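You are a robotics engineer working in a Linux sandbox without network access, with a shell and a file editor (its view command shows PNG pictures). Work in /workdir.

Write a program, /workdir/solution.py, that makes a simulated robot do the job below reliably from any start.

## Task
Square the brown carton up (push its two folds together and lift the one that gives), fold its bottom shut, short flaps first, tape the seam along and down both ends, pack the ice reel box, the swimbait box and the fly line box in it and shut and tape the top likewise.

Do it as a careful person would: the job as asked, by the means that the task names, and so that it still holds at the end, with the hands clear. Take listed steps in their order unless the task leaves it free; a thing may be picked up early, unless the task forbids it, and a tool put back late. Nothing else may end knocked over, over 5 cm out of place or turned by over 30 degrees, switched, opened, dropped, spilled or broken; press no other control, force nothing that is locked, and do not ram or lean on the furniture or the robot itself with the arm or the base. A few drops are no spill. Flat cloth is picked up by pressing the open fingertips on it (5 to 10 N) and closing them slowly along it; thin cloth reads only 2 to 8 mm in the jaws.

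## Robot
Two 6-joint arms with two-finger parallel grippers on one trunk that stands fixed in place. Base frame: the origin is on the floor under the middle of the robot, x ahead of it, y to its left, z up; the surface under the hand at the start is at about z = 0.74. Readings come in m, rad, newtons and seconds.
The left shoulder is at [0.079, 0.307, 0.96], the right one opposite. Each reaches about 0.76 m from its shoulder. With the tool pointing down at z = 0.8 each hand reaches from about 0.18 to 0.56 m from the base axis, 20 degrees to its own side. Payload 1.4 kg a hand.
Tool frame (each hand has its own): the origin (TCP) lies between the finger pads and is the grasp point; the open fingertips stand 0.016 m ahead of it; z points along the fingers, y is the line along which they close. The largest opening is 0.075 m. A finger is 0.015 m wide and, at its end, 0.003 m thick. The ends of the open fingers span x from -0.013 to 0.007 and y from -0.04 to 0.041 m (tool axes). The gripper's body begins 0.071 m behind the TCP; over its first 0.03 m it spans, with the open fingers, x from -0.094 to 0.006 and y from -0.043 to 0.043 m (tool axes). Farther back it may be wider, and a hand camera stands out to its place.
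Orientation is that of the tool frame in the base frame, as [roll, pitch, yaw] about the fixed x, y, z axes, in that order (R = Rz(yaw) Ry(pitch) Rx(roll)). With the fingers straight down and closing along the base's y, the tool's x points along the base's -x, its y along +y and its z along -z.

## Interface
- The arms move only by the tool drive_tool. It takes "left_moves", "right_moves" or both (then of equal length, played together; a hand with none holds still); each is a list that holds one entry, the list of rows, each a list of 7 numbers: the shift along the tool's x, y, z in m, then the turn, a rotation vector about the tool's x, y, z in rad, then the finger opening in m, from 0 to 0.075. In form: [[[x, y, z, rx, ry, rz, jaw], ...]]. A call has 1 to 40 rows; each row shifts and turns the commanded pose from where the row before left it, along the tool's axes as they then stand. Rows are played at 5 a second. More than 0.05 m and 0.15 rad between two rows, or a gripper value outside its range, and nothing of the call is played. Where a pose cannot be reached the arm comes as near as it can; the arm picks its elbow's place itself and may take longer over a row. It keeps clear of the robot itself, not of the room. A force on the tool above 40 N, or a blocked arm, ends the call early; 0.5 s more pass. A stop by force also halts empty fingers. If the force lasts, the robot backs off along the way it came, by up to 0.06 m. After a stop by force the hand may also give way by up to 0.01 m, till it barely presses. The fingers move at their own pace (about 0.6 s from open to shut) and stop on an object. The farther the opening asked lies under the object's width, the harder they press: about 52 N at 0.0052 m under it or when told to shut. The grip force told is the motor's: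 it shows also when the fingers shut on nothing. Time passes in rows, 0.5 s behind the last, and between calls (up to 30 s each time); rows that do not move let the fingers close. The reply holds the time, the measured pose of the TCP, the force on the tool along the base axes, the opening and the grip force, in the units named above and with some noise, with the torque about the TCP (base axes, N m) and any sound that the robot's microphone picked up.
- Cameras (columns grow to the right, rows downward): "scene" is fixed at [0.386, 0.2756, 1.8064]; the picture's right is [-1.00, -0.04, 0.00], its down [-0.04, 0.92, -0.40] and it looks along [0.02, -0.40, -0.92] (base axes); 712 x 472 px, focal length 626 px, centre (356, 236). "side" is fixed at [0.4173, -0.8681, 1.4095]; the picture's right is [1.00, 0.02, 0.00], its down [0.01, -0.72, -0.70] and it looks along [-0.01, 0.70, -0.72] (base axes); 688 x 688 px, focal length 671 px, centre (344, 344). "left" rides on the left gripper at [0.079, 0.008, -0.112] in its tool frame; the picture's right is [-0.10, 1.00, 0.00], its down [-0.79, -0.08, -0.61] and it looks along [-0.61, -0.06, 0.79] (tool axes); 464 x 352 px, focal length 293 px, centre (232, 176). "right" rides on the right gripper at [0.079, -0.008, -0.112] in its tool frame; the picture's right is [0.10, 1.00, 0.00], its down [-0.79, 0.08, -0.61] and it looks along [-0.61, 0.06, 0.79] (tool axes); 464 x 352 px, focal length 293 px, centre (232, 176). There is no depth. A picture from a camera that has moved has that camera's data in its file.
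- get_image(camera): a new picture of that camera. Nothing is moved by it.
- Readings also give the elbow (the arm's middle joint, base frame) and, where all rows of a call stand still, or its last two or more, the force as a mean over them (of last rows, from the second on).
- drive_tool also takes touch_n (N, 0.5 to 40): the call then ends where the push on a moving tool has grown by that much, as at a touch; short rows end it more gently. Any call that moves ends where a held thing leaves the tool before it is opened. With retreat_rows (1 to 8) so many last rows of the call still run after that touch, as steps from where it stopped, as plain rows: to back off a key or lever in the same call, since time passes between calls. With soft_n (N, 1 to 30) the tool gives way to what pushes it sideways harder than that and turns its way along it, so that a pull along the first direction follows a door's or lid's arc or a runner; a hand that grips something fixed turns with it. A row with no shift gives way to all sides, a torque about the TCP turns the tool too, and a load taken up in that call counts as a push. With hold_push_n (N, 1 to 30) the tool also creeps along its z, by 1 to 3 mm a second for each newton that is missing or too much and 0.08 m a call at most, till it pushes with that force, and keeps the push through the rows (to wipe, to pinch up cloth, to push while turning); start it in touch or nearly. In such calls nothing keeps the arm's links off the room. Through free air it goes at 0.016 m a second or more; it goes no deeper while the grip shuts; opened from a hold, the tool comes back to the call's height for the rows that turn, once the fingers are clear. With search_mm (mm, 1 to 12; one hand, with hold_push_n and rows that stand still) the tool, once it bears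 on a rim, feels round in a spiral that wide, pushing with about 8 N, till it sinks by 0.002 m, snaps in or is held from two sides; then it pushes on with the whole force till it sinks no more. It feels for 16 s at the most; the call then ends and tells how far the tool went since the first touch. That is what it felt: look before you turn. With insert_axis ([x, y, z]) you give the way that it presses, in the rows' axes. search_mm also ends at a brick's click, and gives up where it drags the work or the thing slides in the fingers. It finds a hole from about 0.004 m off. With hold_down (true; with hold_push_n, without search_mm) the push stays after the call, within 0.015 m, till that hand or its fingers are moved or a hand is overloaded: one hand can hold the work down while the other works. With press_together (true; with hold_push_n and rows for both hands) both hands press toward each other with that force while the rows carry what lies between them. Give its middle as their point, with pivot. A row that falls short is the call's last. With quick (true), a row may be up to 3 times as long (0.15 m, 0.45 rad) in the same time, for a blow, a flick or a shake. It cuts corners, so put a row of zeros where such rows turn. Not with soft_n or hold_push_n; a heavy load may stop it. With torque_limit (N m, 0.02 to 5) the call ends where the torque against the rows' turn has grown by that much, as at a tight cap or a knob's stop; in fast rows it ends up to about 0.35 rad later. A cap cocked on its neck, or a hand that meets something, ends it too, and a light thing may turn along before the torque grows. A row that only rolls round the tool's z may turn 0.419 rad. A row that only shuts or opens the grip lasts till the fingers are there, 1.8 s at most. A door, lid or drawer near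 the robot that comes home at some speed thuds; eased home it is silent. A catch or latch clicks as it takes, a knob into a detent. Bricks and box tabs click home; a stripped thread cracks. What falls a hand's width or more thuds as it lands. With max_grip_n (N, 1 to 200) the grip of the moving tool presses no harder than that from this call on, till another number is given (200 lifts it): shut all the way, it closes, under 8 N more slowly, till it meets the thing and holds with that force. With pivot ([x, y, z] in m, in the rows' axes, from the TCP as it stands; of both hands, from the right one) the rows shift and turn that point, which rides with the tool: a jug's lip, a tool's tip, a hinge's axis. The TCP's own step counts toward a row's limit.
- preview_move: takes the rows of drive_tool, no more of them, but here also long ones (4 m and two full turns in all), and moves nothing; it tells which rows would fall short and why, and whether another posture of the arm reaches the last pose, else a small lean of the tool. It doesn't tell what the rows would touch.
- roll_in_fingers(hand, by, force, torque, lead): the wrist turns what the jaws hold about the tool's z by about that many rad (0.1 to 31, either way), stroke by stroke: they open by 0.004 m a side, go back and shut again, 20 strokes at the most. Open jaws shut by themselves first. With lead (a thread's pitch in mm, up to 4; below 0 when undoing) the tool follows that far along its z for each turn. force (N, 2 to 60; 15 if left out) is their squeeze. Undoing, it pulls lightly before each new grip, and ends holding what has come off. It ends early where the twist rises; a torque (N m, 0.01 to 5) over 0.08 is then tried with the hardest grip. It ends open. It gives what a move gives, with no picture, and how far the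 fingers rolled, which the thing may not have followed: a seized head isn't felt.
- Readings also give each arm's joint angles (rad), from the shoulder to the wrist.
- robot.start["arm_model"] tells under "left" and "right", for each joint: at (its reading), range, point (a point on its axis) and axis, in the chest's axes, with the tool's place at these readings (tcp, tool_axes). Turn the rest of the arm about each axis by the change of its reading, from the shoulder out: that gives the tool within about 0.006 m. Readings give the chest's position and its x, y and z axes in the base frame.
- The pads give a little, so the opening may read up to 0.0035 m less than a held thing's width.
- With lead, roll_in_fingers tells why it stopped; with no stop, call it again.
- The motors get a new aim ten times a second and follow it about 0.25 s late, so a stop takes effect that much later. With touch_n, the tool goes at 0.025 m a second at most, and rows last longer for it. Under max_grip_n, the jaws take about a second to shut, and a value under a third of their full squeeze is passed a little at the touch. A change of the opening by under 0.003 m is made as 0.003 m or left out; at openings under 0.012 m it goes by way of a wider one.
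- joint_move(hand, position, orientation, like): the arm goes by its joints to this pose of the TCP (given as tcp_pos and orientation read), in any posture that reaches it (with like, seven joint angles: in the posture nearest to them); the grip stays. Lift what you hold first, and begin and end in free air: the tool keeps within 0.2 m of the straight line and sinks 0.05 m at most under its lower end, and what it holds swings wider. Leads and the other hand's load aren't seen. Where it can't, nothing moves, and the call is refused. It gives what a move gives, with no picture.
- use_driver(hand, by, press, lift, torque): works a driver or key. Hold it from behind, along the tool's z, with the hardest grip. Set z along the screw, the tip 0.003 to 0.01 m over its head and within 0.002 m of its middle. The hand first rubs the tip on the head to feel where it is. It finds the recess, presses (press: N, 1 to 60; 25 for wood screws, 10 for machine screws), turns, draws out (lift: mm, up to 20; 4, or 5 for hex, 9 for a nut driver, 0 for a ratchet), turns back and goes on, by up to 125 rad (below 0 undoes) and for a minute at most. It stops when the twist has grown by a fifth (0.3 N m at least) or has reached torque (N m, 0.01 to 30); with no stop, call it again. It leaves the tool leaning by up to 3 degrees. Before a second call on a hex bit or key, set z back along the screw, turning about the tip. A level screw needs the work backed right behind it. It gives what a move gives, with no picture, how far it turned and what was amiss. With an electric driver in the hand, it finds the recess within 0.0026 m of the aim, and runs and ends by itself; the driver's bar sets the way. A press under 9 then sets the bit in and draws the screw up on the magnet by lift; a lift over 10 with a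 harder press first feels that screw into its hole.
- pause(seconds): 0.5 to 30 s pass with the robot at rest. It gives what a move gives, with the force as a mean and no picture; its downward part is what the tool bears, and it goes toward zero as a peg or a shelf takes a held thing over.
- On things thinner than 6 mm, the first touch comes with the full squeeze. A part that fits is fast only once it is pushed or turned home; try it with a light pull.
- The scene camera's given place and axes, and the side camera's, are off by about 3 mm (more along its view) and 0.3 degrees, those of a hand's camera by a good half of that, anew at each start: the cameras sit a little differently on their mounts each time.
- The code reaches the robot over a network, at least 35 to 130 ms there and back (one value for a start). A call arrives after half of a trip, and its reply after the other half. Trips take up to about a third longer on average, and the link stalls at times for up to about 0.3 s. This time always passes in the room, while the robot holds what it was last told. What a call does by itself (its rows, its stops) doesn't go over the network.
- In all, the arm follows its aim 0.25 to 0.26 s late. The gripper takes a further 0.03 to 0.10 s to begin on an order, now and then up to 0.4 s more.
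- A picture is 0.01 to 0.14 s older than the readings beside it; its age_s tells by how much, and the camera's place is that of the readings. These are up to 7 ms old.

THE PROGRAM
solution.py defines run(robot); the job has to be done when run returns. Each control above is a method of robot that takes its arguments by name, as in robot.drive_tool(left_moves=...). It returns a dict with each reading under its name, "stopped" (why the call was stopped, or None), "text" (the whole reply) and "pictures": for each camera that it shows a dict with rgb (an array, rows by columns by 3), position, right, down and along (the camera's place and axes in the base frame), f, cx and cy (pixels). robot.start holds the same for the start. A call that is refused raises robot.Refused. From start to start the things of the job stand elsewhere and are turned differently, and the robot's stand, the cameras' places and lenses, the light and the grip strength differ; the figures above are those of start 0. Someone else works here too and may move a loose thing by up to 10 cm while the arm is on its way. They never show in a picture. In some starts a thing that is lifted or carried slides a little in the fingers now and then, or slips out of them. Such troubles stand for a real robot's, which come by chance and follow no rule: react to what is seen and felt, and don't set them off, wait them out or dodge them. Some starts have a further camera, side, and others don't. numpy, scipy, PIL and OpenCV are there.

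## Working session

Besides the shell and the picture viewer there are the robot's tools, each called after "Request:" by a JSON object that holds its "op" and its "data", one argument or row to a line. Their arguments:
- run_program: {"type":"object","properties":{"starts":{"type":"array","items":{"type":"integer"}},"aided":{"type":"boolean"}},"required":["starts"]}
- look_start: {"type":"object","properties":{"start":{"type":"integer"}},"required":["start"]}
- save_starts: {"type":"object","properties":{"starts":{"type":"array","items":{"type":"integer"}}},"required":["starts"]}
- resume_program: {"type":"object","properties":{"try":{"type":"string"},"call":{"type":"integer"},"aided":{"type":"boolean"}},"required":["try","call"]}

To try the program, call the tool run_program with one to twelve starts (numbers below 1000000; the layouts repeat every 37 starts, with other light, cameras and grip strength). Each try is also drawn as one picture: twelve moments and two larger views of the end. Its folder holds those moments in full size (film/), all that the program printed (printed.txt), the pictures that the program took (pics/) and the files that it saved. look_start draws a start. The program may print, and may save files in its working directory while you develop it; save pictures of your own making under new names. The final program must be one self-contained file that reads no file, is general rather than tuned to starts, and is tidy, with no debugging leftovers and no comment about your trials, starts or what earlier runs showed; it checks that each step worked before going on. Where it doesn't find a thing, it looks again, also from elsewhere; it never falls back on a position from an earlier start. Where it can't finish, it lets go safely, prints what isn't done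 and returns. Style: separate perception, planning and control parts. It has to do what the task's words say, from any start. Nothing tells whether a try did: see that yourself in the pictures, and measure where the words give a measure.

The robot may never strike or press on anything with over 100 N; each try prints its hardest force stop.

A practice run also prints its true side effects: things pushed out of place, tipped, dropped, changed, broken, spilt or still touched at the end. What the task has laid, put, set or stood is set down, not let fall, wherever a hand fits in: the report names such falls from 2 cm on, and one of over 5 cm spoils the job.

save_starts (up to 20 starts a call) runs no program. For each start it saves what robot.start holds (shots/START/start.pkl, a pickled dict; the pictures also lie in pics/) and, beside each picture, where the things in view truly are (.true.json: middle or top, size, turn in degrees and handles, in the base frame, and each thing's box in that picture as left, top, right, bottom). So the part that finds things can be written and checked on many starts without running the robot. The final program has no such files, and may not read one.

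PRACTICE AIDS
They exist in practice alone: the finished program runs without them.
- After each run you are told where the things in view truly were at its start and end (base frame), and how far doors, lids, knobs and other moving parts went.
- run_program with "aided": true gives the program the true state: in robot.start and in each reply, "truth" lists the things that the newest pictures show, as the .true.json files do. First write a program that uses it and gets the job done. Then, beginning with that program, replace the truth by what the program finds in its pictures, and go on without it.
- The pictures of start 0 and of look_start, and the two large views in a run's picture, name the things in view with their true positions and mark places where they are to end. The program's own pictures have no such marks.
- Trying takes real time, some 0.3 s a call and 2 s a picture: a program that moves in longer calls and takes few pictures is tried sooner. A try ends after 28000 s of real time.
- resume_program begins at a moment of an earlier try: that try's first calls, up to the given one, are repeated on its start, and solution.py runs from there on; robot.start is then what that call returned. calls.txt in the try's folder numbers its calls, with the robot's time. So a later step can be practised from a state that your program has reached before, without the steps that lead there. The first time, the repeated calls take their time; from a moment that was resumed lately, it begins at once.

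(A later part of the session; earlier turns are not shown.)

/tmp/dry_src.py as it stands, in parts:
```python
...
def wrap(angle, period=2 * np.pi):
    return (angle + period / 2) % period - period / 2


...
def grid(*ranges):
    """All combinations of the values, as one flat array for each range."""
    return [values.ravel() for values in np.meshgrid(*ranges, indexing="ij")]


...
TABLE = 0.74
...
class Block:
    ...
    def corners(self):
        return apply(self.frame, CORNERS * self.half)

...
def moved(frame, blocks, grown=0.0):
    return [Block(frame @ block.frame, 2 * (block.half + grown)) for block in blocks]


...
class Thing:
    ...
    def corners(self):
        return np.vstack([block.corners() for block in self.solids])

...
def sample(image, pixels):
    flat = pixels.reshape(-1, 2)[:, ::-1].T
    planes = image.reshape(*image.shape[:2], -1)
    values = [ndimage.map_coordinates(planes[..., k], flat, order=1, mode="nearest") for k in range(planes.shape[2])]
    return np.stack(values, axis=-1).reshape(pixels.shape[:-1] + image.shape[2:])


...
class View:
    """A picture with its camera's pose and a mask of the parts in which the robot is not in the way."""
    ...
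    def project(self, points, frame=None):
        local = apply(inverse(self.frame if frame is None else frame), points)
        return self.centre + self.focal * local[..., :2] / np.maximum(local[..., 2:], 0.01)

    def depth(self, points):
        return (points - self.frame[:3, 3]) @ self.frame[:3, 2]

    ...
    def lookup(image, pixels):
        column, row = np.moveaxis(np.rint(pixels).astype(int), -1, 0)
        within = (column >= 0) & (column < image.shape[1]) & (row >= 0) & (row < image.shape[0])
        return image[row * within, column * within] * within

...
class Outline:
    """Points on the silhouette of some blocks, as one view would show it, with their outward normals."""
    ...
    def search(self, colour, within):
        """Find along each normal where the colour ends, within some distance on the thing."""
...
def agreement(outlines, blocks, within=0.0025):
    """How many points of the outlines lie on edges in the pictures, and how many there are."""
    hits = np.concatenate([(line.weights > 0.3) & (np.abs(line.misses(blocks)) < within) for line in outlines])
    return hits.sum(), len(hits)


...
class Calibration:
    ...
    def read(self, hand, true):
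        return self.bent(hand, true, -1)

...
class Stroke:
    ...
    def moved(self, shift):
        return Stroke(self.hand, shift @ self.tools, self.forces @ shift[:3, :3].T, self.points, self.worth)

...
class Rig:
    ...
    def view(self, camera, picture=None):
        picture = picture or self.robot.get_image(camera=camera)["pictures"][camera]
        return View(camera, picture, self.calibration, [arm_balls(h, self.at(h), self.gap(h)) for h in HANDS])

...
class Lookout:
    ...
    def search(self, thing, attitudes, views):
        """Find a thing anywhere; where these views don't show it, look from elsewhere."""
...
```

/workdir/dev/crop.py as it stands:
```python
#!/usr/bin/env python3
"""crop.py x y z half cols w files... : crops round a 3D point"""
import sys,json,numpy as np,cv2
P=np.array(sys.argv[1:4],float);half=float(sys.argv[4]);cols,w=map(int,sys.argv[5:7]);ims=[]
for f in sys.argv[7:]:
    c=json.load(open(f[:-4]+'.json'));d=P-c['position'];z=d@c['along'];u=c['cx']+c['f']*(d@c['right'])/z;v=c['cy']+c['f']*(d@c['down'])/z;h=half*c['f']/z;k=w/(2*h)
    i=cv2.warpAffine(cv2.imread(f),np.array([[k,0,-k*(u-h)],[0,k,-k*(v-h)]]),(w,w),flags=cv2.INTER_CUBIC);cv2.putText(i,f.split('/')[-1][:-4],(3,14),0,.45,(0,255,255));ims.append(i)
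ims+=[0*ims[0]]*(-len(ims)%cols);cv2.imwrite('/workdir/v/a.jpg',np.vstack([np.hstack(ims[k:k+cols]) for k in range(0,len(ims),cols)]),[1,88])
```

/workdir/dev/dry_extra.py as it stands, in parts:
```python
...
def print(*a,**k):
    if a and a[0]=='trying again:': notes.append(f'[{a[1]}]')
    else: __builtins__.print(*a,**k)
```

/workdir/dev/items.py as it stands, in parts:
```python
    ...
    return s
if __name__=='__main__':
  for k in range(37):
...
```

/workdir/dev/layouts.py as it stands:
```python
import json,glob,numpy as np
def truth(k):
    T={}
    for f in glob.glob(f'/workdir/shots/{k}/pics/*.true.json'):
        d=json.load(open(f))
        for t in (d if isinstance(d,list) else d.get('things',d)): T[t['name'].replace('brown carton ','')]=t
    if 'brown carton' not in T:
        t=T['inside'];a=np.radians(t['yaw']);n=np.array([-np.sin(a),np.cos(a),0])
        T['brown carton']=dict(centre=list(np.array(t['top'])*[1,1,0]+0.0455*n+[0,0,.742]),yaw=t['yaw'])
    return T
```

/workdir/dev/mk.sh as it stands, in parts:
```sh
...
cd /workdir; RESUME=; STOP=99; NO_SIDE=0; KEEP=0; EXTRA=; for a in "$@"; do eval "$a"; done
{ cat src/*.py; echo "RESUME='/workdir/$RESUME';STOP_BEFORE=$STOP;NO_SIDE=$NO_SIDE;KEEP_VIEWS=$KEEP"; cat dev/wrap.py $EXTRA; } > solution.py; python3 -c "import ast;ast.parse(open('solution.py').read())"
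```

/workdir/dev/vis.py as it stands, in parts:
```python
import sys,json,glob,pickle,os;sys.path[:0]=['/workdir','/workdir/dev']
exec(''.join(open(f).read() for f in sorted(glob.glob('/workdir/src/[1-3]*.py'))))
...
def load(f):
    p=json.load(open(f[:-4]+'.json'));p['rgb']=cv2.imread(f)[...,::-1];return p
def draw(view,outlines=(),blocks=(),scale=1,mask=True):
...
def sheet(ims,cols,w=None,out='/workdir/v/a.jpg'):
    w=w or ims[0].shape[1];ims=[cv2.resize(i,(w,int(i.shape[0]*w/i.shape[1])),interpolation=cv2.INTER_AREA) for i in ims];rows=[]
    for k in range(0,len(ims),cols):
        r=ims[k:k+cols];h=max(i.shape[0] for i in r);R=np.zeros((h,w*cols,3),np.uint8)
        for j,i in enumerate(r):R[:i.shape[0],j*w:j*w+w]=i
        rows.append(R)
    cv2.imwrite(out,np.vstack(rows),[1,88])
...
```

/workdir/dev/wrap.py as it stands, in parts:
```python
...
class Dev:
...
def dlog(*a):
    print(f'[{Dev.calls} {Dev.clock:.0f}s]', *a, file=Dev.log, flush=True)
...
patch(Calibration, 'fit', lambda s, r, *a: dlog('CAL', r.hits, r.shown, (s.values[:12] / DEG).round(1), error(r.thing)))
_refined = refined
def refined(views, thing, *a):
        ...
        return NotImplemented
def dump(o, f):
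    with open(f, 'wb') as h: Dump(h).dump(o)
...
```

```bash
cd /workdir; python3 - <<'E'
s=open('dev/wrap.py').read()
a=s.index("_refined = refined");b=s.index("def dump(o, f):")
s=s[:a]+'''_view_init = View.__init__
def view_init(s, camera, picture, calibration, arms):
    _view_init(s, camera, picture, calibration, arms)
    s.recipe = (int(np.asarray(picture['rgb'], np.int64).sum()), {k: v for k, v in picture.items() if k != 'rgb'}, [np.float32(a) for a in arms])
View.__init__ = view_init
def keep(kind, *what):
    with open('fits.pkl', 'ab') as h: Dump(h).dump((Dev.calls, kind, dict(Dev.truth), *what))
_refined = refined
def refined(views, thing, *a):
    fit = _refined(views, thing, *a)
    if sys._getframe(1).f_code.co_name == 'locate':
        dlog('   fit', thing.name, fit.hits, fit.shown, f'{fit.share:.2f}'); keep('refined', views, thing, a, fit.thing)
    return fit
_find = find
def find(views, thing, *a):
    fit = _find(views, thing, *a); dlog('   find', thing.name, fit.hits, fit.shown, f'{fit.share:.2f}', len(views)); keep('find', views, thing, a, fit.thing); return fit
class Dump(pickle.Pickler):
    def persistent_id(s, o):
        if isinstance(o, Spy): return 'robot'
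        if isinstance(o, View): return ('view', o.camera, o.frame, *o.recipe)
        if isinstance(o, (type, types.FunctionType)) and globals().get(o.__name__) is o: return o.__name__
    def reducer_override(s, o):
        if globals().get(type(o).__name__) is type(o) and hasattr(o, '__dict__') and type(o).__module__ == Dev.__module__: return (object.__new__, (type(o),), o.__dict__)
        return NotImplemented
'''+s[b:]
open('dev/wrap.py','w').write(s)
E
cat > dev/fits.py <<'E'
"""library: records(run_dir) -> list of (call, kind, truth, views, thing, args, result); views are rebuilt lazily with views_of"""
import sys,json,glob,pickle,os;sys.path[:0]=['/workdir','/workdir/dev']
exec(open('/workdir/dev/vis.py').read())
class Stub:
    def __init__(s,f):s.f=f
    def camera(s,c,g):return s.f
def sums(run):
    f=run+'/sums.pkl'
    if not os.path.exists(f): pickle.dump({int(cv2.imread(p).astype(np.int64).sum()):p for p in glob.glob(os.path.abspath(run)+'/pics/*.png')},open(f,'wb'))
    return pickle.load(open(f,'rb'))
def records(run):
    class U(pickle.Unpickler):
        def persistent_load(s,p): return (run,*p[1:]) if isinstance(p,tuple) else globals().get(p)
    out=[];h=open(run+'/fits.pkl','rb')
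    while h.peek(1): out.append(U(h).load())
    return out
def views_of(recipes):
    V=[]
    for run,camera,frame,total,pic,arms in recipes:
        f=sums(run)[total];v=View(camera,{**pic,'rgb':cv2.imread(f)[...,::-1]},Stub(frame),[np.float64(a) for a in arms]);v.file=f;V.append(v)
    return V
def crop(view,im,centre,half,scale,w=300):
    c=(view.project(np.array(centre))+.5)*scale;h=half*view.focal/max(view.depth(np.array(centre)),.05)*scale;k=w/(2*h)
    i=cv2.warpAffine(im,np.array([[k,0,-k*(c[0]-h)],[0,k,-k*(c[1]-h)]]),(w,w),flags=cv2.INTER_AREA);cv2.putText(i,os.path.basename(view.file)[:-4],(3,14),0,.45,(0,255,255));return i
def show(views,thing,hiding,half=None,cols=4,w=300,within=.003,out='/workdir/v/a.jpg'):
    (colour,parts),=thing.parts.items();blocks=moved(thing.frame,parts);ims=[];half=half or 1.2*np.linalg.norm(thing.corners(),axis=1).max()
    for v in views:
        o=Outline(v,blocks,hiding).search(colour,within)
        if len(o.pixels):
            k=max(2,int(w/(2*half*o.scale)));i=crop(v,draw(v,[o],scale=k),thing.frame[:3,3],half,k,w);h,n=agreement([o],blocks);cv2.putText(i,f'{h}/{n}',(3,30),0,.45,(0,255,255));ims.append(i)
    sheet(ims[:16],cols,w,out)
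if __name__=='__main__':
    run,call=sys.argv[1],int(sys.argv[2]);name=sys.argv[3] if len(sys.argv)>3 else ''
    r=[r for r in records(run) if r[0]==call and name in r[4].name][-1];hiding=r[5][0] if r[1]=='refined' else r[5][1]
    show(views_of(r[3]),r[6],hiding,w=int(sys.argv[4]) if len(sys.argv)>4 else 300)
E
python3 dev/crop.py .646 .127 .76 .09 5 240 runs/044_start0/pics/{000_left,005_scene,006_side,011_left,015_left,017_left,046_left,050_left,058_left,066_left}.png
```

```text
(no output)
```

View /workdir/v/a.jpg

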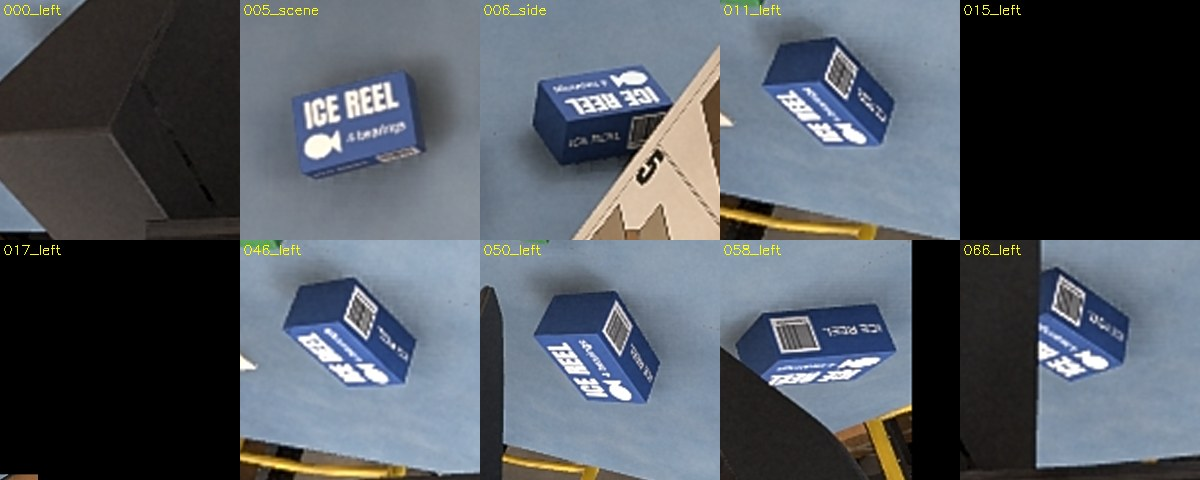

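```bash
cd /workdir; cat > /tmp/t.py <<'E'
exec(open('/workdir/dev/vis.py').read())
class S:
    def camera(s,c,g):return g
for run in ('044_start0','044_start5','044_start7'):
  for f in sorted(glob.glob(f'runs/{run}/pics/*.png'))[:22]:
    p=load(f);v=View('x',p,S(),[]);sm=cv2.GaussianBlur(v.rgb,(0,0),.7)+3;ch=np.log(sm[...,[0,2]]/sm[...,1:2]);L=sm.mean(-1)
    x, y = grid(np.arange(0.25, 0.75, 0.015), np.arange(-0.7, 0.38, 0.015));px=v.project(np.column_stack([x,y,0*x+TABLE]));px=px[v.lookup(v.free,px)>0]
    c,l=sample(ch,px),sample(L,px);ok=(l>60)&(c[:,0]<.12)
    if ok.sum()>20:print(run[-2:],os.path.basename(f)[:-4],len(px),ok.sum(),np.percentile(c[ok],[20,50,80],axis=0).T.round(2).ravel(),np.percentile(l[ok],[20,50,80]).round(),'shift',(ch-v.chroma)[0,0].round(2))
E
python3 /tmp/t.py
```

```text
t0 000_left 809 575 [-0.12 -0.11 -0.1   0.08  0.1   0.11] [129. 148. 155.] shift [-0.05  0.06]
t0 000_right 1536 505 [-0.1  -0.08 -0.03 -0.04  0.06  0.07] [106. 123. 144.] shift [-0.03  0.02]
t0 000_scene 2124 1274 [-0.06 -0.05 -0.01 -0.    0.04  0.06] [108. 129. 141.] shift [0.01 0.01]
t0 000_side 2377 1340 [-0.12 -0.11 -0.08  0.06  0.09  0.11] [112. 129. 137.] shift [-0.05  0.05]
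t0 005_scene 2124 1320 [-0.06 -0.05 -0.02  0.01  0.04  0.06] [114. 131. 142.] shift [0.01 0.  ]
t0 006_side 2377 1489 [-0.12 -0.11 -0.08  0.07  0.09  0.11] [113. 130. 137.] shift [-0.05  0.05]
t0 008_right 1320 532 [-0.11 -0.08 -0.04  0.01  0.06  0.08] [112. 127. 146.] shift [-0.03  0.02]
t0 011_left 2076 1258 [-0.12 -0.09 -0.05  0.03  0.07  0.11] [135. 153. 168.] shift [-0.04  0.04]
t0 015_left 1365 534 [-0.09 -0.08 -0.03  0.02  0.07  0.08] [126. 143. 160.] shift [-0.02  0.02]
t0 017_left 1563 635 [-0.05 -0.02  0.08 -0.09  0.01  0.04] [141. 172. 186.] shift [ 0.02 -0.01]
t0 019_left 1428 558 [-0.05 -0.04 -0.01  0.01  0.04  0.05] [135. 156. 168.] shift [ 0.02 -0.01]
t0 022_left 1310 465 [-0.1  -0.09  0.04 -0.03  0.07  0.09] [115. 136. 150.] shift [-0.03  0.03]
t0 024_left 1122 481 [-0.09 -0.07  0.04 -0.01  0.06  0.08] [ 92. 143. 158.] shift [-0.02  0.02]
t0 028_right 1614 584 [-0.09 -0.08 -0.05  0.    0.06  0.07] [109. 132. 149.] shift [-0.02  0.02]
t0 030_right 1408 540 [-0.1  -0.08 -0.03  0.01  0.04  0.07] [114. 127. 138.] shift [-0.02  0.  ]
t0 033_right 1212 566 [-0.11 -0.08 -0.03 -0.01  0.05  0.08] [ 95. 121. 136.] shift [-0.03  0.02]
t0 035_right 1148 442 [-0.11  0.09  0.11 -0.13 -0.11  0.07] [ 77. 100. 119.] shift [-0.05  0.03]
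t0 038_right 1928 662 [-0.09 -0.08 -0.06  0.03  0.06  0.08] [110. 132. 140.] shift [-0.02  0.02]
t0 042_right 1055 441 [-0.11 -0.08 -0.03  0.01  0.05  0.08] [ 92. 116. 130.] shift [-0.04  0.02]
t0 043_scene 2124 1310 [-0.06 -0.04 -0.01  0.    0.04  0.06] [107. 129. 141.] shift [0.01 0.  ]
t0 044_side 2377 1291 [-0.12 -0.1   0.07 -0.09  0.08  0.1 ] [ 93. 127. 136.] shift [-0.05  0.05]
t0 046_left 2108 1296 [-0.12 -0.08 -0.04  0.01  0.07  0.11] [146. 169. 189.] shift [-0.04  0.05]
t5 000_left 993 537 [-0.12 -0.1  -0.06  0.07  0.12  0.14] [100. 110. 117.] shift [-0.04  0.08]
t5 000_right 1560 659 [-0.11 -0.1   0.05 -0.04  0.09  0.1 ] [107. 133. 154.] shift [-0.04  0.05]
t5 000_scene 1747 1032 [-0.11 -0.09  0.06 -0.07  0.09  0.11] [119. 148. 166.] shift [-0.04  0.06]
t5 000_side 1825 1163 [-0.11 -0.08 -0.03  0.05  0.09  0.12] [109. 130. 146.] shift [-0.03  0.06]
t5 005_scene 1747 938 [-0.11 -0.09  0.06 -0.08  0.09  0.11] [124. 146. 159.] shift [-0.04  0.06]
t5 006_side 1825 1165 [-0.11 -0.09 -0.03  0.05  0.09  0.12] [112. 132. 145.] shift [-0.03  0.06]
t5 008_right 1402 949 [-0.13 -0.11  0.02 -0.07  0.08  0.1 ] [113. 147. 160.] shift [-0.06  0.04]
t5 011_left 2072 944 [-0.11 -0.08 -0.    0.01  0.1   0.12] [ 96. 110. 117.] shift [-0.03  0.06]
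t5 015_left 1858 615 [-0.09 -0.07  0.01  0.04  0.09  0.11] [ 99. 108. 117.] shift [-0.01  0.05]
t5 017_left 1415 514 [-0.11 -0.09 -0.05  0.07  0.1   0.12] [ 89. 100. 105.] shift [-0.04  0.06]
t5 020_left 1561 776 [-0.09 -0.07  0.04  0.02  0.09  0.11] [ 92. 110. 116.] shift [-0.02  0.05]
t5 023_left 1952 722 [-0.07 -0.03  0.09 -0.08  0.06  0.1 ] [ 82.  96. 140.] shift [0.02 0.02]
t5 025_left 1534 667 [-0.1  -0.08 -0.06  0.07  0.09  0.11] [ 92. 102. 107.] shift [-0.02  0.05]
t5 029_right 1632 696 [-0.09 -0.07  0.04 -0.09  0.07  0.09] [134. 165. 191.] shift [-0.02  0.03]
t5 032_right 1603 638 [-0.12 -0.1   0.05 -0.04  0.08  0.1 ] [119. 135. 149.] shift [-0.04  0.04]
t5 034_right 1634 590 [-0.11 -0.1   0.08 -0.09  0.08  0.09] [118. 135. 160.] shift [-0.04  0.04]
t5 036_right 1457 666 [-0.11 -0.08  0.08 -0.1   0.07  0.09] [130. 155. 215.] shift [-0.04  0.04]
t5 039_right 862 439 [-0.11 -0.09 -0.03  0.04  0.08  0.1 ] [ 96. 151. 179.] shift [-0.03  0.04]
t5 048_scene 1747 878 [-0.11 -0.09  0.09 -0.09  0.09  0.11] [ 90. 135. 152.] shift [-0.04  0.06]
t5 049_side 1825 1147 [-0.11 -0.09  0.01 -0.03  0.1   0.12] [103. 126. 142.] shift [-0.03  0.06]
t5 050_left 1714 421 [-0.03  0.09  0.11 -0.08 -0.06  0.06] [100. 120. 154.] shift [0.04 0.01]
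t5 051_right 376 204 [-0.12 -0.05  0.1  -0.1   0.04  0.1 ] [ 72. 125. 150.] shift [-0.06  0.05]
t7 000_left 837 568 [-0.07 -0.06 -0.04  0.07  0.09  0.1 ] [146. 172. 178.] shift [-0.    0.05]
t7 000_right 1259 445 [-0.02 -0.01  0.01  0.04  0.05  0.07] [116. 127. 135.] shift [0.05 0.01]
t7 000_scene 2001 1176 [-0.08 -0.06 -0.01 -0.03  0.08  0.1 ] [130. 154. 162.] shift [-0.01  0.04]
t7 000_side 2481 1226 [-0.02 -0.    0.02  0.01  0.04  0.05] [107. 123. 131.] shift [ 0.05 -0.  ]
t7 005_scene 2001 1191 [-0.08 -0.06 -0.   -0.04  0.08  0.1 ] [133. 155. 163.] shift [-0.01  0.04]
t7 006_side 2481 1569 [-0.02 -0.01  0.01  0.03  0.05  0.06] [109. 123. 130.] shift [0.05 0.01]
t7 008_right 1403 589 [-0.03 -0.02  0.    0.05  0.06  0.07] [119. 134. 141.] shift [0.04 0.02]
t7 011_left 2087 1255 [-0.06 -0.03  0.01  0.04  0.07  0.1 ] [140. 156. 169.] shift [0.02 0.04]
t7 015_left 1118 556 [-0.01  0.01  0.03  0.03  0.05  0.06] [148. 172. 181.] shift [0.06 0.01]
t7 018_left 1512 551 [-0.03 -0.    0.05  0.    0.05  0.07] [133. 148. 157.] shift [0.06 0.01]
t7 021_left 1632 610 [-0.05 -0.02  0.06 -0.04  0.06  0.09] [126. 151. 167.] shift [0.04 0.03]
t7 023_left 1587 525 [-0.03  0.01  0.04  0.03  0.05  0.07] [112. 149. 164.] shift [0.07 0.01]
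t7 025_left 1591 590 [-0.03 -0.01  0.02  0.04  0.06  0.07] [119. 156. 165.] shift [0.06 0.01]
t7 029_right 1857 609 [-0.02 -0.    0.07 -0.05  0.05  0.07] [ 91. 140. 152.] shift [0.05 0.02]
t7 032_right 1669 627 [-0.03 -0.    0.03  0.02  0.05  0.07] [111. 126. 134.] shift [0.06 0.  ]
t7 035_right 969 340 [-0.02  0.    0.03  0.03  0.05  0.07] [108. 123. 133.] shift [0.07 0.  ]
t7 038_right 934 342 [-0.02 -0.    0.02  0.03  0.05  0.07] [108. 122. 126.] shift [0.06 0.01]
t7 040_right 1362 416 [-0.02 -0.01  0.02  0.03  0.05  0.06] [107. 123. 130.] shift [0.05 0.01]
t7 045_right 1343 583 [-0.02 -0.    0.02  0.03  0.05  0.06] [111. 126. 131.] shift [0.06 0.  ]
t7 046_scene 2001 1196 [-0.08 -0.06 -0.   -0.04  0.08  0.1 ] [133. 154. 162.] shift [-0.01  0.04]
t7 047_side 2481 1278 [-0.01  0.    0.04 -0.01  0.04  0.05] [108. 124. 133.] shift [ 0.06 -0.  ]
t7 049_right 1343 580 [-0.02 -0.    0.02  0.03  0.05  0.06] [103. 117. 121.] shift [0.06 0.01]
```

```bash
cd /workdir; ls exp; grep -n "def " dev/lab.py | cut -c1-150; for f in t1 t2 t4 t5 t6 t7; do echo "--- $f"; cat exp/$f.py; done
```

```text
c1.py
f1.py
f2.py
f3.py
f4.py
f5.py
f6.py
f7.py
f8.py
f9.py
g1.py
g2.py
m1.py
p1.py
r1.py
sq1.py
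sq2.py
sq3.py
sq4.py
sq5.py
sq6.py
sq7.py
sq8.py
t1.py
t2.py
t3.py
t4.py
t5.py
t6.py
t7.py
t8.py
6:def to_true(h,T): return bent(h,T,CAL[h]+sag(h,T))@inverse(bent(h,T,0))@T
7:def to_read(h,T): return bent(h,T,-CAL[h]-sag(h,T))@inverse(bent(h,T,0))@T
9:    def __init__(s,robot):
23:    def key(s): return (s.r['clock'],*np.round(s.r['right_tcp_pos'],2),*np.round(s.r['left_tcp_pos'],2))
24:    def save(s):
26:    def take(s,r):
30:    def at(s,h): return to_true(h,pose(s.r[h+'_tcp_pos'],Rotation.from_euler('xyz',s.r[h+'_orientation']).as_matrix()))
31:    def img(s,*cams):
36:    def go(s,left=None,right=None,v=0.15,w=0.6,lj=None,rj=None,tag=None,still=0,**kw):
66:    def extra(s):
68:    def show(s,tag,hs=HANDS):
73:    def state(s):
79:def tip_pose(p,axes): return pose(np.asarray(p)-axes@TIP,axes)
80:def logk(L,h):
86:def push(h,T,F,at=None):
90:def flat(L):
93:def lean(d,deg,cam): return tool_axes(-Z*np.cos(deg*DEG)+unit(d)*np.sin(deg*DEG),cam)
94:def pt_pose(p,axes,pt): return pose(np.asarray(p)-axes@pt,axes)
95:def squeeze_pose(h,c,u,n,elev,gam,half,sgn=1):
101:def tcarton(L):
108:def desc(C): return f"c{C[:3,3]} u{C[:3,0]} top{C[:3,2]}"
109:def roll(L,C,e0,e1,target,gam=35,sq=0.010,sgn=-1,lift=0.02,pics=()):
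123:def yawed(c,deg): return pose(c,rot(Z*deg*DEG))
124:def things(L,skip=()):
133:def other(h): return HANDS[1-HANDS.index(h)]
134:def travel(L,h,T,jaw=None,skip=(),load=None,**kw):
137:    def room(t):
143:def carton_blocks(C,lo=0.125,hi=0.125): return [Block(C@pose((0,0,(hi-lo)/2)),(.218,.155,lo+hi))]
144:def grips(h,C,axis,half,at):
149:def carry_path(C,D,ext,n=8,lift=0.025):
154:def plan_carry(L,C,targets,ax,ext=(.125,.125),up=0.0):
173:def do_carry(L,P,res,F=7,pics=()):
183:def home(L,*hs):
186:def gun_grip(beta,gx=-0.06,gz=0.0):
188:def gun_at(p,s,th):
190:def best(h,T,B=(),jaw=0.0,tag=''):
195:def stand(L):
199:def dirs(lo=0,hi=70,step=10,az=20,roll=30):
203:def lcrease(w): return w*.1118-.0033*Z if abs(w[0])>.5 else w*.0768+.0006*Z
204:def flap_block(S,w,ang):
207:def body_block(S): return Block(S@pose((0,0,(TABLE-S[2,3])/2)),(.227,.157,S[2,3]-TABLE))
208:def flap_point(S,w,ang,r=.05,off=0.0,along=0.0):
210:def plan_fold(L,h,S,w,angs,others,r=.05,along=0.0):
221:def wall_blocks(S):
224:def pick_pair(opts,jaws=(0,0),K=70,tag=''):
233:def on_flap(S,w,a,R,r,off=0.0,along=0.0):
239:def plan_folds(L,S,W,keys,others):
249:    def P(h,a,off=0):
252:def move_open(L,S,D,ws=(X,-X,Y,-Y)):
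264:def straddle(L,h,S,w,B):
273:def overbend(L,h,S,w,hold):
280:def robot_pause(L,s): return L.robot.pause(seconds=s)
281:def hinge(S,w,T,ang): return S@turned(T,np.asarray(ang)[...,None]*DEG*cross(w,Z),lcrease(w))
282:def plan_pinch(L,S,w,top,others,hands=HANDS):
295:def pinch_fold(L,S,w,top,others,hold=4):
302:def hold_pose(L,h,S,x,others=()):
309:def edge_pose(S,w,a,R,along,up=0.0):
315:def plan_edge(L,S,w,top,others,hands=HANDS):
328:def edge_fold(L,S,w,top,others,hands=HANDS,hold=4,steps=True):
330:    def Q(a):
338:def gun_frame(L): t=L.T['red tape gun'];return yawed(t['centre'],t['yaw'])
339:def gun_hold(cam,gx,beta=0,deep=.010): return pose((gx,-.017,-deep),tool_axes(swung(-Z,X,beta*DEG),cam*swung(X,Z,beta*DEG)))
341:def gun_load(G): return np.vstack([b.moved(inverse(G)).balls(.03) for b in GUN])
342:def gun_tool(L,S,x,z,th,F=(0,0,0),y=0.):
347:def gun_show(L,S,tag):
350:def gun_grips():
354:def fetch_gun(L):
365:def look_at(L,h,c,want,dist=.28,load=None):
--- t1
def run(robot):
    L=Lab(robot);L.img('side','scene');F=gun_frame(L);h='right';A=gun_hold(-1,-.075);B=gun_hold(1,-.04)
    c=apply(F,(.0,0,0))
    for d in range(0,90,5):
        D=turned(F,d*DEG*Z,c);m=min(reach_margin(h,shifted(D@G,z*Z)) for G in(A,B) for z in(0,.06))
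        if m>.25:break
    print('turn',d,m)
    travel(L,h,shifted(F@A,.07*Z),.05,max_grip_n=200);L.go(right=F@A,v=.08);L.go(rj=0,still=5,tag='gripA')
    L.go(right=shifted(F@A,.03*Z),v=.05,still=5,tag='lifted');L.img('side');print(L.T['red tape gun'])
    L.go(right=[shifted(turned(F,x*DEG*Z,c)@A,.03*Z) for x in np.linspace(0,d,6)],w=.5);L.go(right=D@A,v=.04,still=2,tag='down');L.go(rj=.05,still=3)
    L.go(right=shifted(D@A,.07*Z),v=.1);L.img('side','scene');print(L.T['red tape gun'],D[:3,3]);F=gun_frame(L)
    travel(L,h,shifted(F@B,.07*Z),.05);L.go(right=F@B,v=.08);L.go(rj=0,still=5,tag='gripB');L.img('right')
    L.go(right=shifted(F@B,.08*Z),v=.05,still=5,tag='lifted');L.img('side','scene','right');print(L.T['red tape gun'],(L.at(h)@inverse(B))[:3,3])
    L.mem['grip']=B;L.mem['gunhome']=F;L.save()
--- t2
def hold(L,S,x=-.05):
    m,t,c,P=hold_pose(L,'left',shifted(S,.005*S[:3,1]),x);m=m-9*(t<25*DEG);i=m.argmax();print(m[i],t[i]/DEG,c[i])
    travel(L,'left',P(.075,i),.075);L.go(left=P(.04,i),v=.06)
    for z,f,j,y in((.03,5,.06,-.002),(.015,10,.04,-.005),(.003,17,.03,-.005)):L.go(left=pressing('left',shifted(P(z,i),y*S[:3,1]),-f*Z),lj=j,v=.04,still=2,tag=f'z{z}')
    L.mem['hold']=P(.003,i)
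def run(robot):
    L=Lab(robot);L.img('side');S=stand(L);print(desc(S));L.mem['S']=S
    T=gun_tool(L,S,.1256+.03,-.045,-88)
    if gap(T,L.cmd['right'])[0]>.02: travel(L,'right',T,skip=('red tape gun',),load=gun_load(L.mem['grip']))
    hold(L,S);L.img('side','scene','right');gun_show(L,S,'ready')
    L.go(right=gun_tool(L,S,.1256,-.045,-88,(-3,0,0)),v=.03,still=3);L.img('side','scene');gun_show(L,S,'on wall')
    for z in(-.025,-.005):
        L.go(right=gun_tool(L,S,.1256,z,-88,(-3,0,2)),v=.03,still=2);L.img('side','scene');gun_show(L,S,f'up{z}')
--- t4
def run(robot):
    L=Lab(robot);L.img('side');S=stand(L);print(desc(S));L.mem['S']=S;G=lambda *a,**k:gun_tool(L,S,*a,**k)
    L.go(right=[G(.15,0,-88),G(.15,-.05,-92)],v=.06)
    L.go(right=[G(.1256,-.05,-92),G(.1256,-.05,-92,(-6.5,0,0))],v=.03,still=5);L.img('scene','side');gun_show(L,S,'on wall');print(L.r['right_moment'],L.r['right_gripper_force'])
    for z in(-.03,-.012):
        L.go(right=G(.1256,z,-92,(-6.5,0,0)),v=.03,still=2);L.img('scene','side');gun_show(L,S,f'up{z}')
    L.go(right=G(.1256,-.012,-92),v=.03);L.go(right=G(.135,.01,-92),v=.03,still=2);L.img('scene','side');gun_show(L,S,'off')
--- t5
def run(robot):
    L=Lab(robot);S=L.mem['S'];G=lambda *a,**k:gun_tool(L,S,*a,**k)
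    def pic(t):L.img('scene','side');gun_show(L,S,t)
    L.go(right=[G(.13,.022,-88,(0,0,1)),G(.104,.024,-82,(-1,0,0)),G(.102,.0144,-82,(-1,0,0))],v=.04,still=1);pic('over')
    L.go(right=G(.102,.0144,-82,(0,0,-9)),v=.04,still=2);pic('pressed')
    L.go(right=G(.04,.0144,-78,(-1,0,-10)),v=.04,still=1);pic('top')
    L.go(left=[L.mem['hold'],shifted(L.mem['hold'],.05*Z-.03*S[:3,0])],v=.08);L.img('side');L.state()
    travel(L,'left',pose(vec(.3,.45,.98),lean(X,0,-X)),skip=('red tape gun',))
    L.go(right=G(-.03,.0144,-65,(-1,0,-10)),v=.04,still=1);pic('mid')
    L.go(right=G(-.095,.0144,-52,(-1,0,-10)),v=.04,still=1);pic('end')
--- t6
def run(robot):
    L=Lab(robot);S=L.mem['S'];G=lambda *a,**k:gun_tool(L,S,*a,**k)
    def pic(t):L.img('scene','side');gun_show(L,S,t)
    c=apply(S,(-.115,0,-.02));cam=c+S[:3,:3]@vec(-.17,.17,.1)
    R,par=dirs(0,90,15,20,30);M=pose((.079,.008,-.112));look=R@vec(-.61,-.06,.79);T=placed(vec(.079,.008,-.112),R,c-.3*look)
    k=(look@S[:3,0]>.4)&(look[:,2]>-.6);T=T[k];ob=arm_balls('right',G(-.13,-.05,-40),.02,gun_load(L.mem['grip']));b=arm_balls('left',T,.075)
    sc=np.min([reach_margin('left',T),5*spacing(b,ob)-.2,10*clearance(b,things(L,('red tape gun',)))],0);print(sc.max())
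    if sc.max()>.05:travel(L,'left',T[sc.argmax()],.075,skip=('red tape gun',))
    L.go(right=G(-.112,.0144,-50,(-1,0,-9)),v=.04);L.go(right=G(-.112,.0144,-48,(-1,0,0)),v=.04,still=1);pic('released')
    L.go(right=[G(-.13,.012,-42,(-1,0,0)),G(-.13,-.005,-38,(0,0,-1))],v=.03,still=1);pic('corner2')
    L.go(right=G(-.1256,-.055,-37,(0.5,0,-1.3)),v=.03,still=1);pic('down')
    for th in(-50,-62):
        L.go(right=G(-.13,-.058,th,(0,0,-1.3)),v=.03,w=.2,still=1);pic(f'tilt{th}')
--- t7
def run(robot):
    L=Lab(robot);S=L.mem['S'];G=lambda *a,**k:gun_tool(L,S,*a,**k)
    def pic(t):L.img('side');gun_show(L,S,t)
    for x,z,th in((-.145,-.058,-62),(-.165,-.058,-75),(-.165,-.02,-90),(-.165,.03,-90),(-.15,.07,-80)):
        L.go(right=G(x,z,th),v=.03,w=.3,still=1);pic('away')
    L.go(right=[G(-.05,.08,-75),G(.1,.08,-80)],v=.06);pic('back')
    look_at(L,'left',apply(S,(-.115,0,-.02)),S[:3,:3]@vec(1,0,-.5),load=gun_load(L.mem['grip']))
```

```bash
cd /workdir; sed -n '186,190p;264,280p;302,368p' dev/lab.py; cat exp/t8.py; cat dev/st4.py; cat runs/041*/printed.txt | cut -c1-250 | tail -25; cat runs/039*/printed.txt | cut -c1-250 | tail -18
```

```text
def gun_grip(beta,gx=-0.06,gz=0.0):
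    return pose((gx,-.017,gz),tool_axes(swung(-Z,X,beta*DEG),-X+0*Z if beta<80 else -Z))
def gun_at(p,s,th):
    x=swung(s,Z,th*DEG);y=swung(Z,-s,th*DEG);return placed(ROLLER,np.stack([x,y,cross(x,y)],-1),p)
def best(h,T,B=(),jaw=0.0,tag=''):
def straddle(L,h,S,w,B):
    t,c=grid(np.arange(-45,46,3)*DEG,[-1,1]);a=cross(Z,w)
    R=tool_axes(swung(-Z,a,t),c[:,None]*a);best=None
    for off in(-.02,-.01,0,.01,.02):
        P=lambda R,jaw,z,off=off:S@placed(TIP,R,w*(.1145-jaw/2+max(jaw-.04,0)*.45)+z*Z+off*a)
        T=np.array([P(R,.06,z) for z in(.085,0,-.04)]);m=np.minimum(reach_margin(h,T).min(0),25*clearance(arm_balls(h,T,.06),B).min(0))
        i=m.argmax()
        if best is None or m[i]>best[0]:best=(m[i],t[i]/DEG,c[i],off,lambda jaw,z,P=P,R=R[i]:P(R,jaw,z))
    print(h,np.round(best[:4],2));return best[4]
def overbend(L,h,S,w,hold):
    B=things(L,('carton',))+[flap_block(S,v,0) for v in(Y,-Y)]+wall_blocks(S)[2:]
    P=straddle(L,h,S,w,B);J=lambda j:{h[0]+'j':j}
    travel(L,h,P(.06,.085),.06,max_grip_n=15);L.go(**{h:[P(.06,.03),P(.06,-.04)]},v=.06)
    for j in(.048,.036,.026):L.go(**{h:P(j,-.04)},**J(j))
    L.take(robot_pause(L,hold));L.show('squeezed',[h])
    L.go(**{h:P(.06,-.04)},**J(.06));L.go(**{h:[P(.06,.03),P(.06,.085)]},v=.1,tag='out');home(L,h)
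def robot_pause(L,s): return L.robot.pause(seconds=s)
def hold_pose(L,h,S,x,others=()):
    """open fingertips across the seam"""
    t,c=grid(np.arange(-70,71,5)*DEG,[-1,1]);R=tool_axes(swung(-Z,X,t),c[:,None]*swung(X,Z,t))
    low=np.where(R[:,2,0]>0,-.013,.007);pt=np.column_stack([low,0*low,0*low+.016])
    P=lambda z,k=slice(None):S@placed(pt[k],R[k],vec(x,0,z))
    T=np.array([P(z) for z in(.075,.04,.003)]);B=things(L,('carton',))+list(others)
    m=np.minimum(reach_margin(h,T).min(0),20*clearance(body_balls(h,T[-1]),B+[body_block(S)]));return m,t,c,P
def edge_pose(S,w,a,R,along,up=0.0):
    """R in carton axes; finger's tapered edge on the flap's free edge"""
    s=np.where(R[...,2,1]>0,-1.,1.)[...,None];C=vec(-.034,0,-.015)+s*vec(0,.010,0);K=vec(-.013,0,.016)+s*vec(0,.003,0)
    d,n=swung(Z,-w,a*DEG),swung(w,Z,a*DEG);e=lcrease(w)+FLAP*d+.00175*n+np.asarray(along)[...,None]*cross(Z,w)
    pen=np.maximum(-dot(dot(R,(K-C)[...,None,:]),n),0)
    return S@placed(C,R,e+pen[...,None]*n+up*Z),np.where(pen[...,None]>0,K,C)
def plan_edge(L,S,w,top,others,hands=HANDS):
    R,par=dirs(10,70,10,15,15);e=R@vec(-.021,0,-.031);e[:,2]-=.007*np.abs(R[:,2,1]);inw=-e@w
    slope=np.arctan2(e[:,2],inw)/DEG;k=(slope>15)&(slope<42)&(inw>.018);R=R[k];par=np.c_[par[k],slope[k]]
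    al=np.repeat([-.04,0,.04] if w[1] else [0.],len(R));n=len(al)//len(R);R=np.tile(R,(n,1,1));par=np.tile(par,(n,1))
    B=things(L,('carton',))+wall_blocks(S)+others;res=[];A=(0,25,50,75,top)
    for h in hands:
        T=np.array([edge_pose(S,w,0,R,al,.03)[0]]+[edge_pose(S,w,a,R,al)[0] for a in A]);m=reach_margin(h,T).min(0);k=np.where(m>.1)[0]
        if not len(k):continue
        T=T[1:,k];ob=arm_balls(other(h),L.cmd[other(h)],.075)
        cl=np.minimum(clearance(arm_balls(h,T,0.),B).min(0)+.004,np.min([clearance(body_balls(h,t),[flap_block(S,w,a)]) for t,a in zip(T,A)],0))
        sc=np.minimum(m[k],30*cl)-np.abs(al[k]);i=k[sc.argmax()];res.append((sc.max(),h,i))
    print('edge',w,[(round(r[0],2),r[1],par[r[2]].round(),al[r[2]]) for r in res]);_,h,i=max(res)
    return h,lambda a,up=0.:edge_pose(S,w,a,R[i],al[i],up)
def edge_fold(L,S,w,top,others,hands=HANDS,hold=4,steps=True):
    h,P=plan_edge(L,S,w,top,others,hands);W=S[:3,:3]@w
    def Q(a):
        T,pt=P(a);return pressing(h,T,-Z*np.interp(a,[0,10,25,50,90],[14,14,10,7,9])-W*np.interp(a,[0,8,25,50],[2,4,2.5,1]),pt)
    travel(L,h,P(0,.02)[0],0.);L.go(**{h:[P(0)[0],Q(0)]},v=.04,still=2,tag='pressed')
    for a0,a1 in(((0,15),(15,35),(35,60),(60,top)) if steps else((0,top),)):
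        L.go(**{h:[Q(a) for a in np.linspace(a0,a1,max(4,int((a1-a0)/6)))]},v=.04,still=2);print(a1,L.r[h+'_contact_force']);L.state()
        if a1==35:L.img('side','scene')
    L.take(L.robot.pause(seconds=hold));L.state()
    L.go(**{h:[P(a)[0] for a in(80,65,50)]+[P(50,.04)[0]]},v=.08);L.state();return h
def gun_frame(L): t=L.T['red tape gun'];return yawed(t['centre'],t['yaw'])
def gun_hold(cam,gx,beta=0,deep=.010): return pose((gx,-.017,-deep),tool_axes(swung(-Z,X,beta*DEG),cam*swung(X,Z,beta*DEG)))
GUN=[Block(pose((-.09,-.017,0)),(.126,.02,.032)),Block(pose((.036,.0085,0)),(.1,.1,.056)),Block(pose((.12,-.035,0)),(.066,.055,.056))]
def gun_load(G): return np.vstack([b.moved(inverse(G)).balls(.03) for b in GUN])
def gun_tool(L,S,x,z,th,F=(0,0,0),y=0.):
    """roller centre at (x,y,z) of the carton; F = force of the roller on the work, carton axes"""
    G=L.mem['grip'];T=S@gun_at(vec(x,y,z),X,th)@G;iG=inverse(G)
    ch=joint_torques('right',T,S[:3,:3]@vec(*F),apply(iG,ROLLER))+joint_torques('right',T,4.0*Z,apply(iG,(.02,0,0)))
    return bent('right',T,ch*(SERVO_GIVE+LINK_GIVE))
def gun_show(L,S,tag):
    G=inverse(S)@L.at('right')@inverse(L.mem['grip']);t=L.T['red tape gun']
    print(tag,'roller',(1000*apply(G,ROLLER)).round(),'th',round(np.arctan2(G[2,0],G[0,0])/DEG),'FR',(S[:3,:3].T@L.r['right_contact_force']+4*Z).round(1),'FL',(S[:3,:3].T@L.r['left_contact_force']).round(1),'gap',L.r['right_finger_gap'],'true-model centre',(1000*(apply(inverse(S),t['centre'])-G[:3,3])).round() if 'red tape gun' in L.fresh else '');L.state()
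def gun_grips():
    cam,gx,be,ga=grid([-1,1],[-.11,-.075,-.045],np.arange(-40,41,10)*DEG,np.arange(-30,31,10)*DEG)
    al=swung(swung(-Z,X,be),Y,ga);R=tool_axes(al,cam[:,None]*swung(X,Z,be));k=(cam>0)|(gx<-.07)
    return placed(vec(0,0,-.008),R,np.column_stack([gx,0*gx-.017,0*gx]))[k],(np.abs(be)*.1+np.abs(ga)*.6+np.abs(gx+.06))[k]
def fetch_gun(L):
    h='right';B=gun_hold(1,-.04);D=yawed((.40,-.42,.769),60)
    for k in range(3):
        L.img('side','scene');F=gun_frame(L);print(L.T['red tape gun'])
        if min(reach_margin(h,shifted(F@B,z*Z)) for z in(0,.06))>.1:break
        G,c=gun_grips();m=reach_margin(h,np.array([F@G,F@G@pose((0,0,-.05)),shifted(F@G,.03*Z),D@G,D@G@pose((0,0,-.05))])).min(0)
        i=(np.minimum(m,.2)-c*.3-9*(m<.03)-9*(clearance(arm_balls(h,F@G,.045),[TABLE_BLOCK])<.001)).argmax();A=G[i];print('via',m[i],c[i])
        travel(L,h,F@A@pose((0,0,-.05)),.05,max_grip_n=200);L.go(right=F@A,v=.08);L.go(rj=0,still=5,tag='gripA')
        L.go(right=[shifted(between(F,D,s)@A,.025*Z) for s in np.linspace(0,1,6)],v=.1,w=.5);L.go(right=D@A,v=.04,still=2);L.go(rj=.05,still=3);L.go(right=D@A@pose((0,0,-.06)),v=.1)
    travel(L,h,shifted(F@B,.07*Z),.05);L.go(right=F@B,v=.08);L.go(rj=0,still=5,tag='gripB')
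    L.go(right=shifted(F@B,.08*Z),v=.05,still=2);L.mem['grip']=B;L.save()
def look_at(L,h,c,want,dist=.28,load=None):
    R,par=dirs(0,100,10,15,30);look=R@vec(-.61,-.06*SIDE[h],.79);R=R[look@unit(want)>.85];look=R@vec(-.61,-.06*SIDE[h],.79);T=placed(vec(.079,.008*SIDE[h],-.112),R,c-dist*look)
    o=other(h);b=arm_balls(h,T,.075);sc=np.min([reach_margin(h,T),5*spacing(b,arm_balls(o,L.cmd[o],.03,load))-.2,10*clearance(b,things(L,('red tape gun',))),.3+0*T[:,0,0]],0)+.3*look@unit(want);print('look',sc.max())
    travel(L,h,T[sc.argmax()],.075,skip=('red tape gun',));L.img(h)
def far_hold(L,S,guns,spots=((.08,.05),(.08,-.05),(.03,.05),(.03,-.05),(-.03,.05),(-.08,.05))):
    R,par=dirs(0,70,10,20,30);H=np.concatenate([S@placed(TIP,R,vec(a,b,.005)) for a,b in spots]);sp=np.repeat(np.arange(len(spots)),len(R))
    m=np.minimum(reach_margin('left',H),reach_margin('left',shifted(H,.04*Z)));k=np.where(m>.1)[0];H=H[k];m=m[k]
    bl=arm_balls('left',H,0.);m=np.minimum(m,10*clearance(body_balls('left',H),TRUNK+[body_block(S)]))
    ob=np.vstack([arm_balls('right',T,.02,gun_load(L.mem['grip']))[::2] for T in guns]);s=np.concatenate([spacing(bl[i:i+200],ob) for i in range(0,len(bl),200)])
    sc=np.minimum(m,5*s)
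    for j in range(len(spots)):
        q=np.where(sp[k]==j)[0]
        if len(q): i=q[sc[q].argmax()];print(spots[j],round(sc[i],2),round(s[i],3),par[k[i]%len(R)])
    return H[sc.argmax()]
def run(robot):
    L=Lab(robot);S=L.mem['S'];G=lambda *a,**k:gun_tool(L,S,*a,**k)
    def pic(t):L.img('scene','side');gun_show(L,S,t)
    way=[(-.10,.0144,-48),(-.1256,.0,-36),(-.1256,-.06,-34)]
    print([reach_margin('right',G(*w)).round(2) for w in way],desc(S))
    H=far_hold(L,S,[G(*w) for w in way])
import sys;sys.path[:0]=['/workdir','/workdir/dev']
from solution import *
Rl,par=dirs(10,70,15,20,45)
SP=[(.08,.05),(.08,-.05),(0,.05),(-.08,.05),(0,-.05)]
HS=np.concatenate([placed(TIP,Rl,vec(a,b,.005)) for a,b in SP])
def rb(T,G): return arm_balls('right',T,.02,gun_load(G)[::2])
def ok(T,G): return np.minimum(reach_margin('right',T),10*clearance(rb(T,G),TRUNK+[TABLE_BLOCK]))
def few(b): return b[...,np.r_[0,4,8,11,12:b.shape[-2]],:][...,np.r_[0:4,22:b.shape[-2]-8],:]
def score(x,y,psi,top,verbose=False):
    S=upright(vec(x,y,top),psi*DEG);out=[(0,0,0,0,0)];H2=None
    for beta in(-15,0,15,30):
        G=gun_hold(1,-.04,beta)
        th=np.array([-90,-100,-115.]);TA=np.array([[S@gun_at(vec(.1256,0,z),X,t)@G for t in th] for z in(-.055,.015)]);mA=ok(TA,G).min(0)
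        tb=np.array([-40,-25,-10,5,20.]);TB=np.array([[S@gun_at(vec(-.1256,0,z),X,t)@G for t in tb] for z in(-.06,.015)]);mB=ok(TB,G).min(0)
        if min(mA.max(),mB.max())<.08: continue
        if H2 is None:
            H=S@HS;m=np.minimum(reach_margin('left',H),reach_margin('left',shifted(H,.03*Z)));k=np.where(m>.12)[0]
            if not len(k):return out[0]
            m=np.minimum(m[k],10*clearance(body_balls('left',H[k]),TRUNK+[body_block(S)]));k=k[m>.1];m2=m[m>.1];H2=H[k];b2=few(arm_balls('left',H2,0.));k2=k
            if not len(k):return out[0]
            t,c,hx=grid(np.arange(-70,71,10)*DEG,[-1,1],[-.08,-.04]);H=S@placed(TIP,tool_axes(swung(-Z,X,t),c[:,None]*swung(X,Z,t)),hx[:,None]*X+.005*Z)
            m1=np.minimum(reach_margin('left',H),reach_margin('left',shifted(H,.06*Z)));b1=few(arm_balls('left',H,.04));m1=np.minimum(m1,10*clearance(body_balls('left',H),TRUNK+[body_block(S)]))
        Tt=S@gun_at(vec(.06,0,.015),X,-85)@G
        s1=max(min(mA[k],np.minimum(m1,5*spacing(b1,np.vstack([rb(TA[0,k],G),rb(Tt,G)])[::2])).max()) for k in range(3))
        for k in range(len(tb)):
            if mB[k]<.08:continue
            sc=np.minimum(m2,5*spacing(b2,rb(TB[:,k],G)[:,22:].reshape(-1,4)));i=sc.argmax();s2=min(mB[k],sc[i]);out.append((min(s1,s2),s1,s2,beta,tb[k],mB[k],m2[i],SP[k2[i]//len(Rl)],par[k2[i]%len(Rl)]))
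    return max(out,key=lambda o:o[0]+.01*o[2])
if __name__=='__main__':
  P=range(-120,1,15);top=float(sys.argv[1])
  print('top',top,'  ',*[f'{p:9}' for p in P])
  for x,y in [(x,y) for y in(0,-.08,-.16,-.24) for x in(.34,.39,.44,.49)]:
    print(f'   {x:.2f} {y:+.2f} ',*[(lambda s:f'{s[1]:4.2f}/{s[2]:4.2f}'.replace('0.',' .') if s[1] else '        .')(score(x,y,p,top)) for p in P],flush=True)
over roller [94. -2. 17.] th -84 FR [-0.5  0.9  0.6] FL [ 0.1 -0.3 18. ] gap 0.0218 true-model centre [ 0. -2. -1.]
      carton [0.319, -0.086, 0.866] -68.0 90  walls 88 88 92 bot LRFB 90 90 90 90 top 1 0? 3 0
   ! ['heard: rip']
pressed roller [97. -2. 13.] th -83 FR [-1.  -0.6  9.2] FL [ 0.   0.  17.7] gap 0.0218 true-model centre [-2. -1.  2.]
      carton [0.32, -0.085, 0.866] -68.0 90  walls 88 88 92 bot LRFB 90 90 90 90 top 1 0? 2 1
   ! ['heard: rip, rip']
top roller [43. -1. 13.] th -77 FR [ 1.4 -0.1 10.3] FL [-0.2 -0.1 17.6] gap 0.0218 true-model centre [-1. -2.  1.]
      carton [0.32, -0.085, 0.866] -68.0 90  walls 88 88 92 bot LRFB 90 90 90 90 top 1 0? 2 1
      carton [0.321, -0.085, 0.866] -68.0 90  walls 88 88 92 bot LRFB 90 90 90 90 top 1 0? 2 1
   ! ['heard: rip, rip']
mid roller [-24.  -2.  14.] th -64 FR [ 1.1 -0.3 10. ] FL [-0.1 -0.4  0.3] gap 0.0218 true-model centre [-2. -2. -0.]
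      carton [0.321, -0.085, 0.866] -68.0 90  walls 88 88 92 bot LRFB 90 90 90 90 top 1 0? 2 1
   ! ['heard: rip, rip']
end roller [-88.  -3.  14.] th -50 FR [ 1.9 -0.3  6.8] FL [ 0.6 -0.9 -0.6] gap 0.0218 true-model centre [-1. -2. -1.]
      carton [0.321, -0.085, 0.866] -68.0 90  walls 88 88 92 bot LRFB 90 90 90 90 top 1 0? 2 1
c[ 0.391 -0.06   0.916] u[ 0.378 -0.926  0.   ] top[0. 0. 1.]
on wall roller [118.  -3. -50.] th -93 FR [ 4.1 -1.6 -1. ] FL [ 0.  -0.8 17.8] gap 0.0218 true-model centre [ 4. -2. -2.]
      carton [0.319, -0.086, 0.866] -68.0 90  walls 88 88 92 bot LRFB 90 90 90 90 top 1 0? 3 0
[-0.67, -0.27, 0.01] 57.9
   ! ['heard: rip']
up-0.03 roller [118.  -4. -32.] th -93 FR [ 4.3 -0.3 -0.5] FL [ 0.4  0.1 17.8] gap 0.0218 true-model centre [ 4. -2. -2.]
      carton [0.319, -0.086, 0.866] -68.0 90  walls 88 88 92 bot LRFB 90 90 90 90 top 1 0? 3 0
up-0.012 roller [118.  -4. -16.] th -93 FR [ 4.  -0.6 -1.1] FL [ 0.4 -0.5 17.2] gap 0.0218 true-model centre [ 4. -3. -1.]
      carton [0.319, -0.086, 0.866] -68.0 90  walls 88 88 92 bot LRFB 90 90 90 90 top 1 0? 3 0
off roller [135.   1.  12.] th -92 FR [ 0.2 -0.6 -1.4] FL [-0.2  0.7 17.1] gap 0.0218 true-model centre [-0. -2. -2.]
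      carton [0.319, -0.086, 0.866] -68.0 90  walls 88 88 92 bot LRFB 90 90 90 90 top 1 0? 3 0
```

```bash
cd /workdir; ls runs/ | tail -16; ls runs/034*/pics/*.png runs/038*/pics/*.png runs/043*/pics/*.png | tail -40 | tr '\n' ' '
```

```text
031_start5
032_start5
033_start5
034_start5
035_start5
036_start5
037_start5
038_start5
039_start5
040_start5
041_start5
042_start5
043_start5
044_start0
044_start5
044_start7
runs/034_start5/pics/251_side.png runs/034_start5/pics/252_side.png runs/034_start5/pics/253_scene.png runs/034_start5/pics/258_side.png runs/034_start5/pics/263_side.png runs/034_start5/pics/264_scene.png runs/034_start5/pics/268_right.png runs/034_start5/pics/270_side.png runs/034_start5/pics/271_scene.png runs/034_start5/pics/272_right.png runs/038_start5/pics/276_right.png runs/038_start5/pics/277_side.png runs/038_start5/pics/284_side.png runs/038_start5/pics/285_scene.png runs/038_start5/pics/286_right.png runs/038_start5/pics/288_side.png runs/038_start5/pics/289_scene.png runs/038_start5/pics/291_side.png runs/038_start5/pics/292_scene.png runs/038_start5/pics/294_side.png runs/038_start5/pics/295_scene.png runs/043_start5/pics/352_side.png runs/043_start5/pics/354_side.png runs/043_start5/pics/356_side.png runs/043_start5/pics/358_side.png runs/043_start5/pics/360_side.png runs/043_start5/pics/363_side.png runs/043_start5/pics/365_side.png runs/043_start5/pics/367_left.png 
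```

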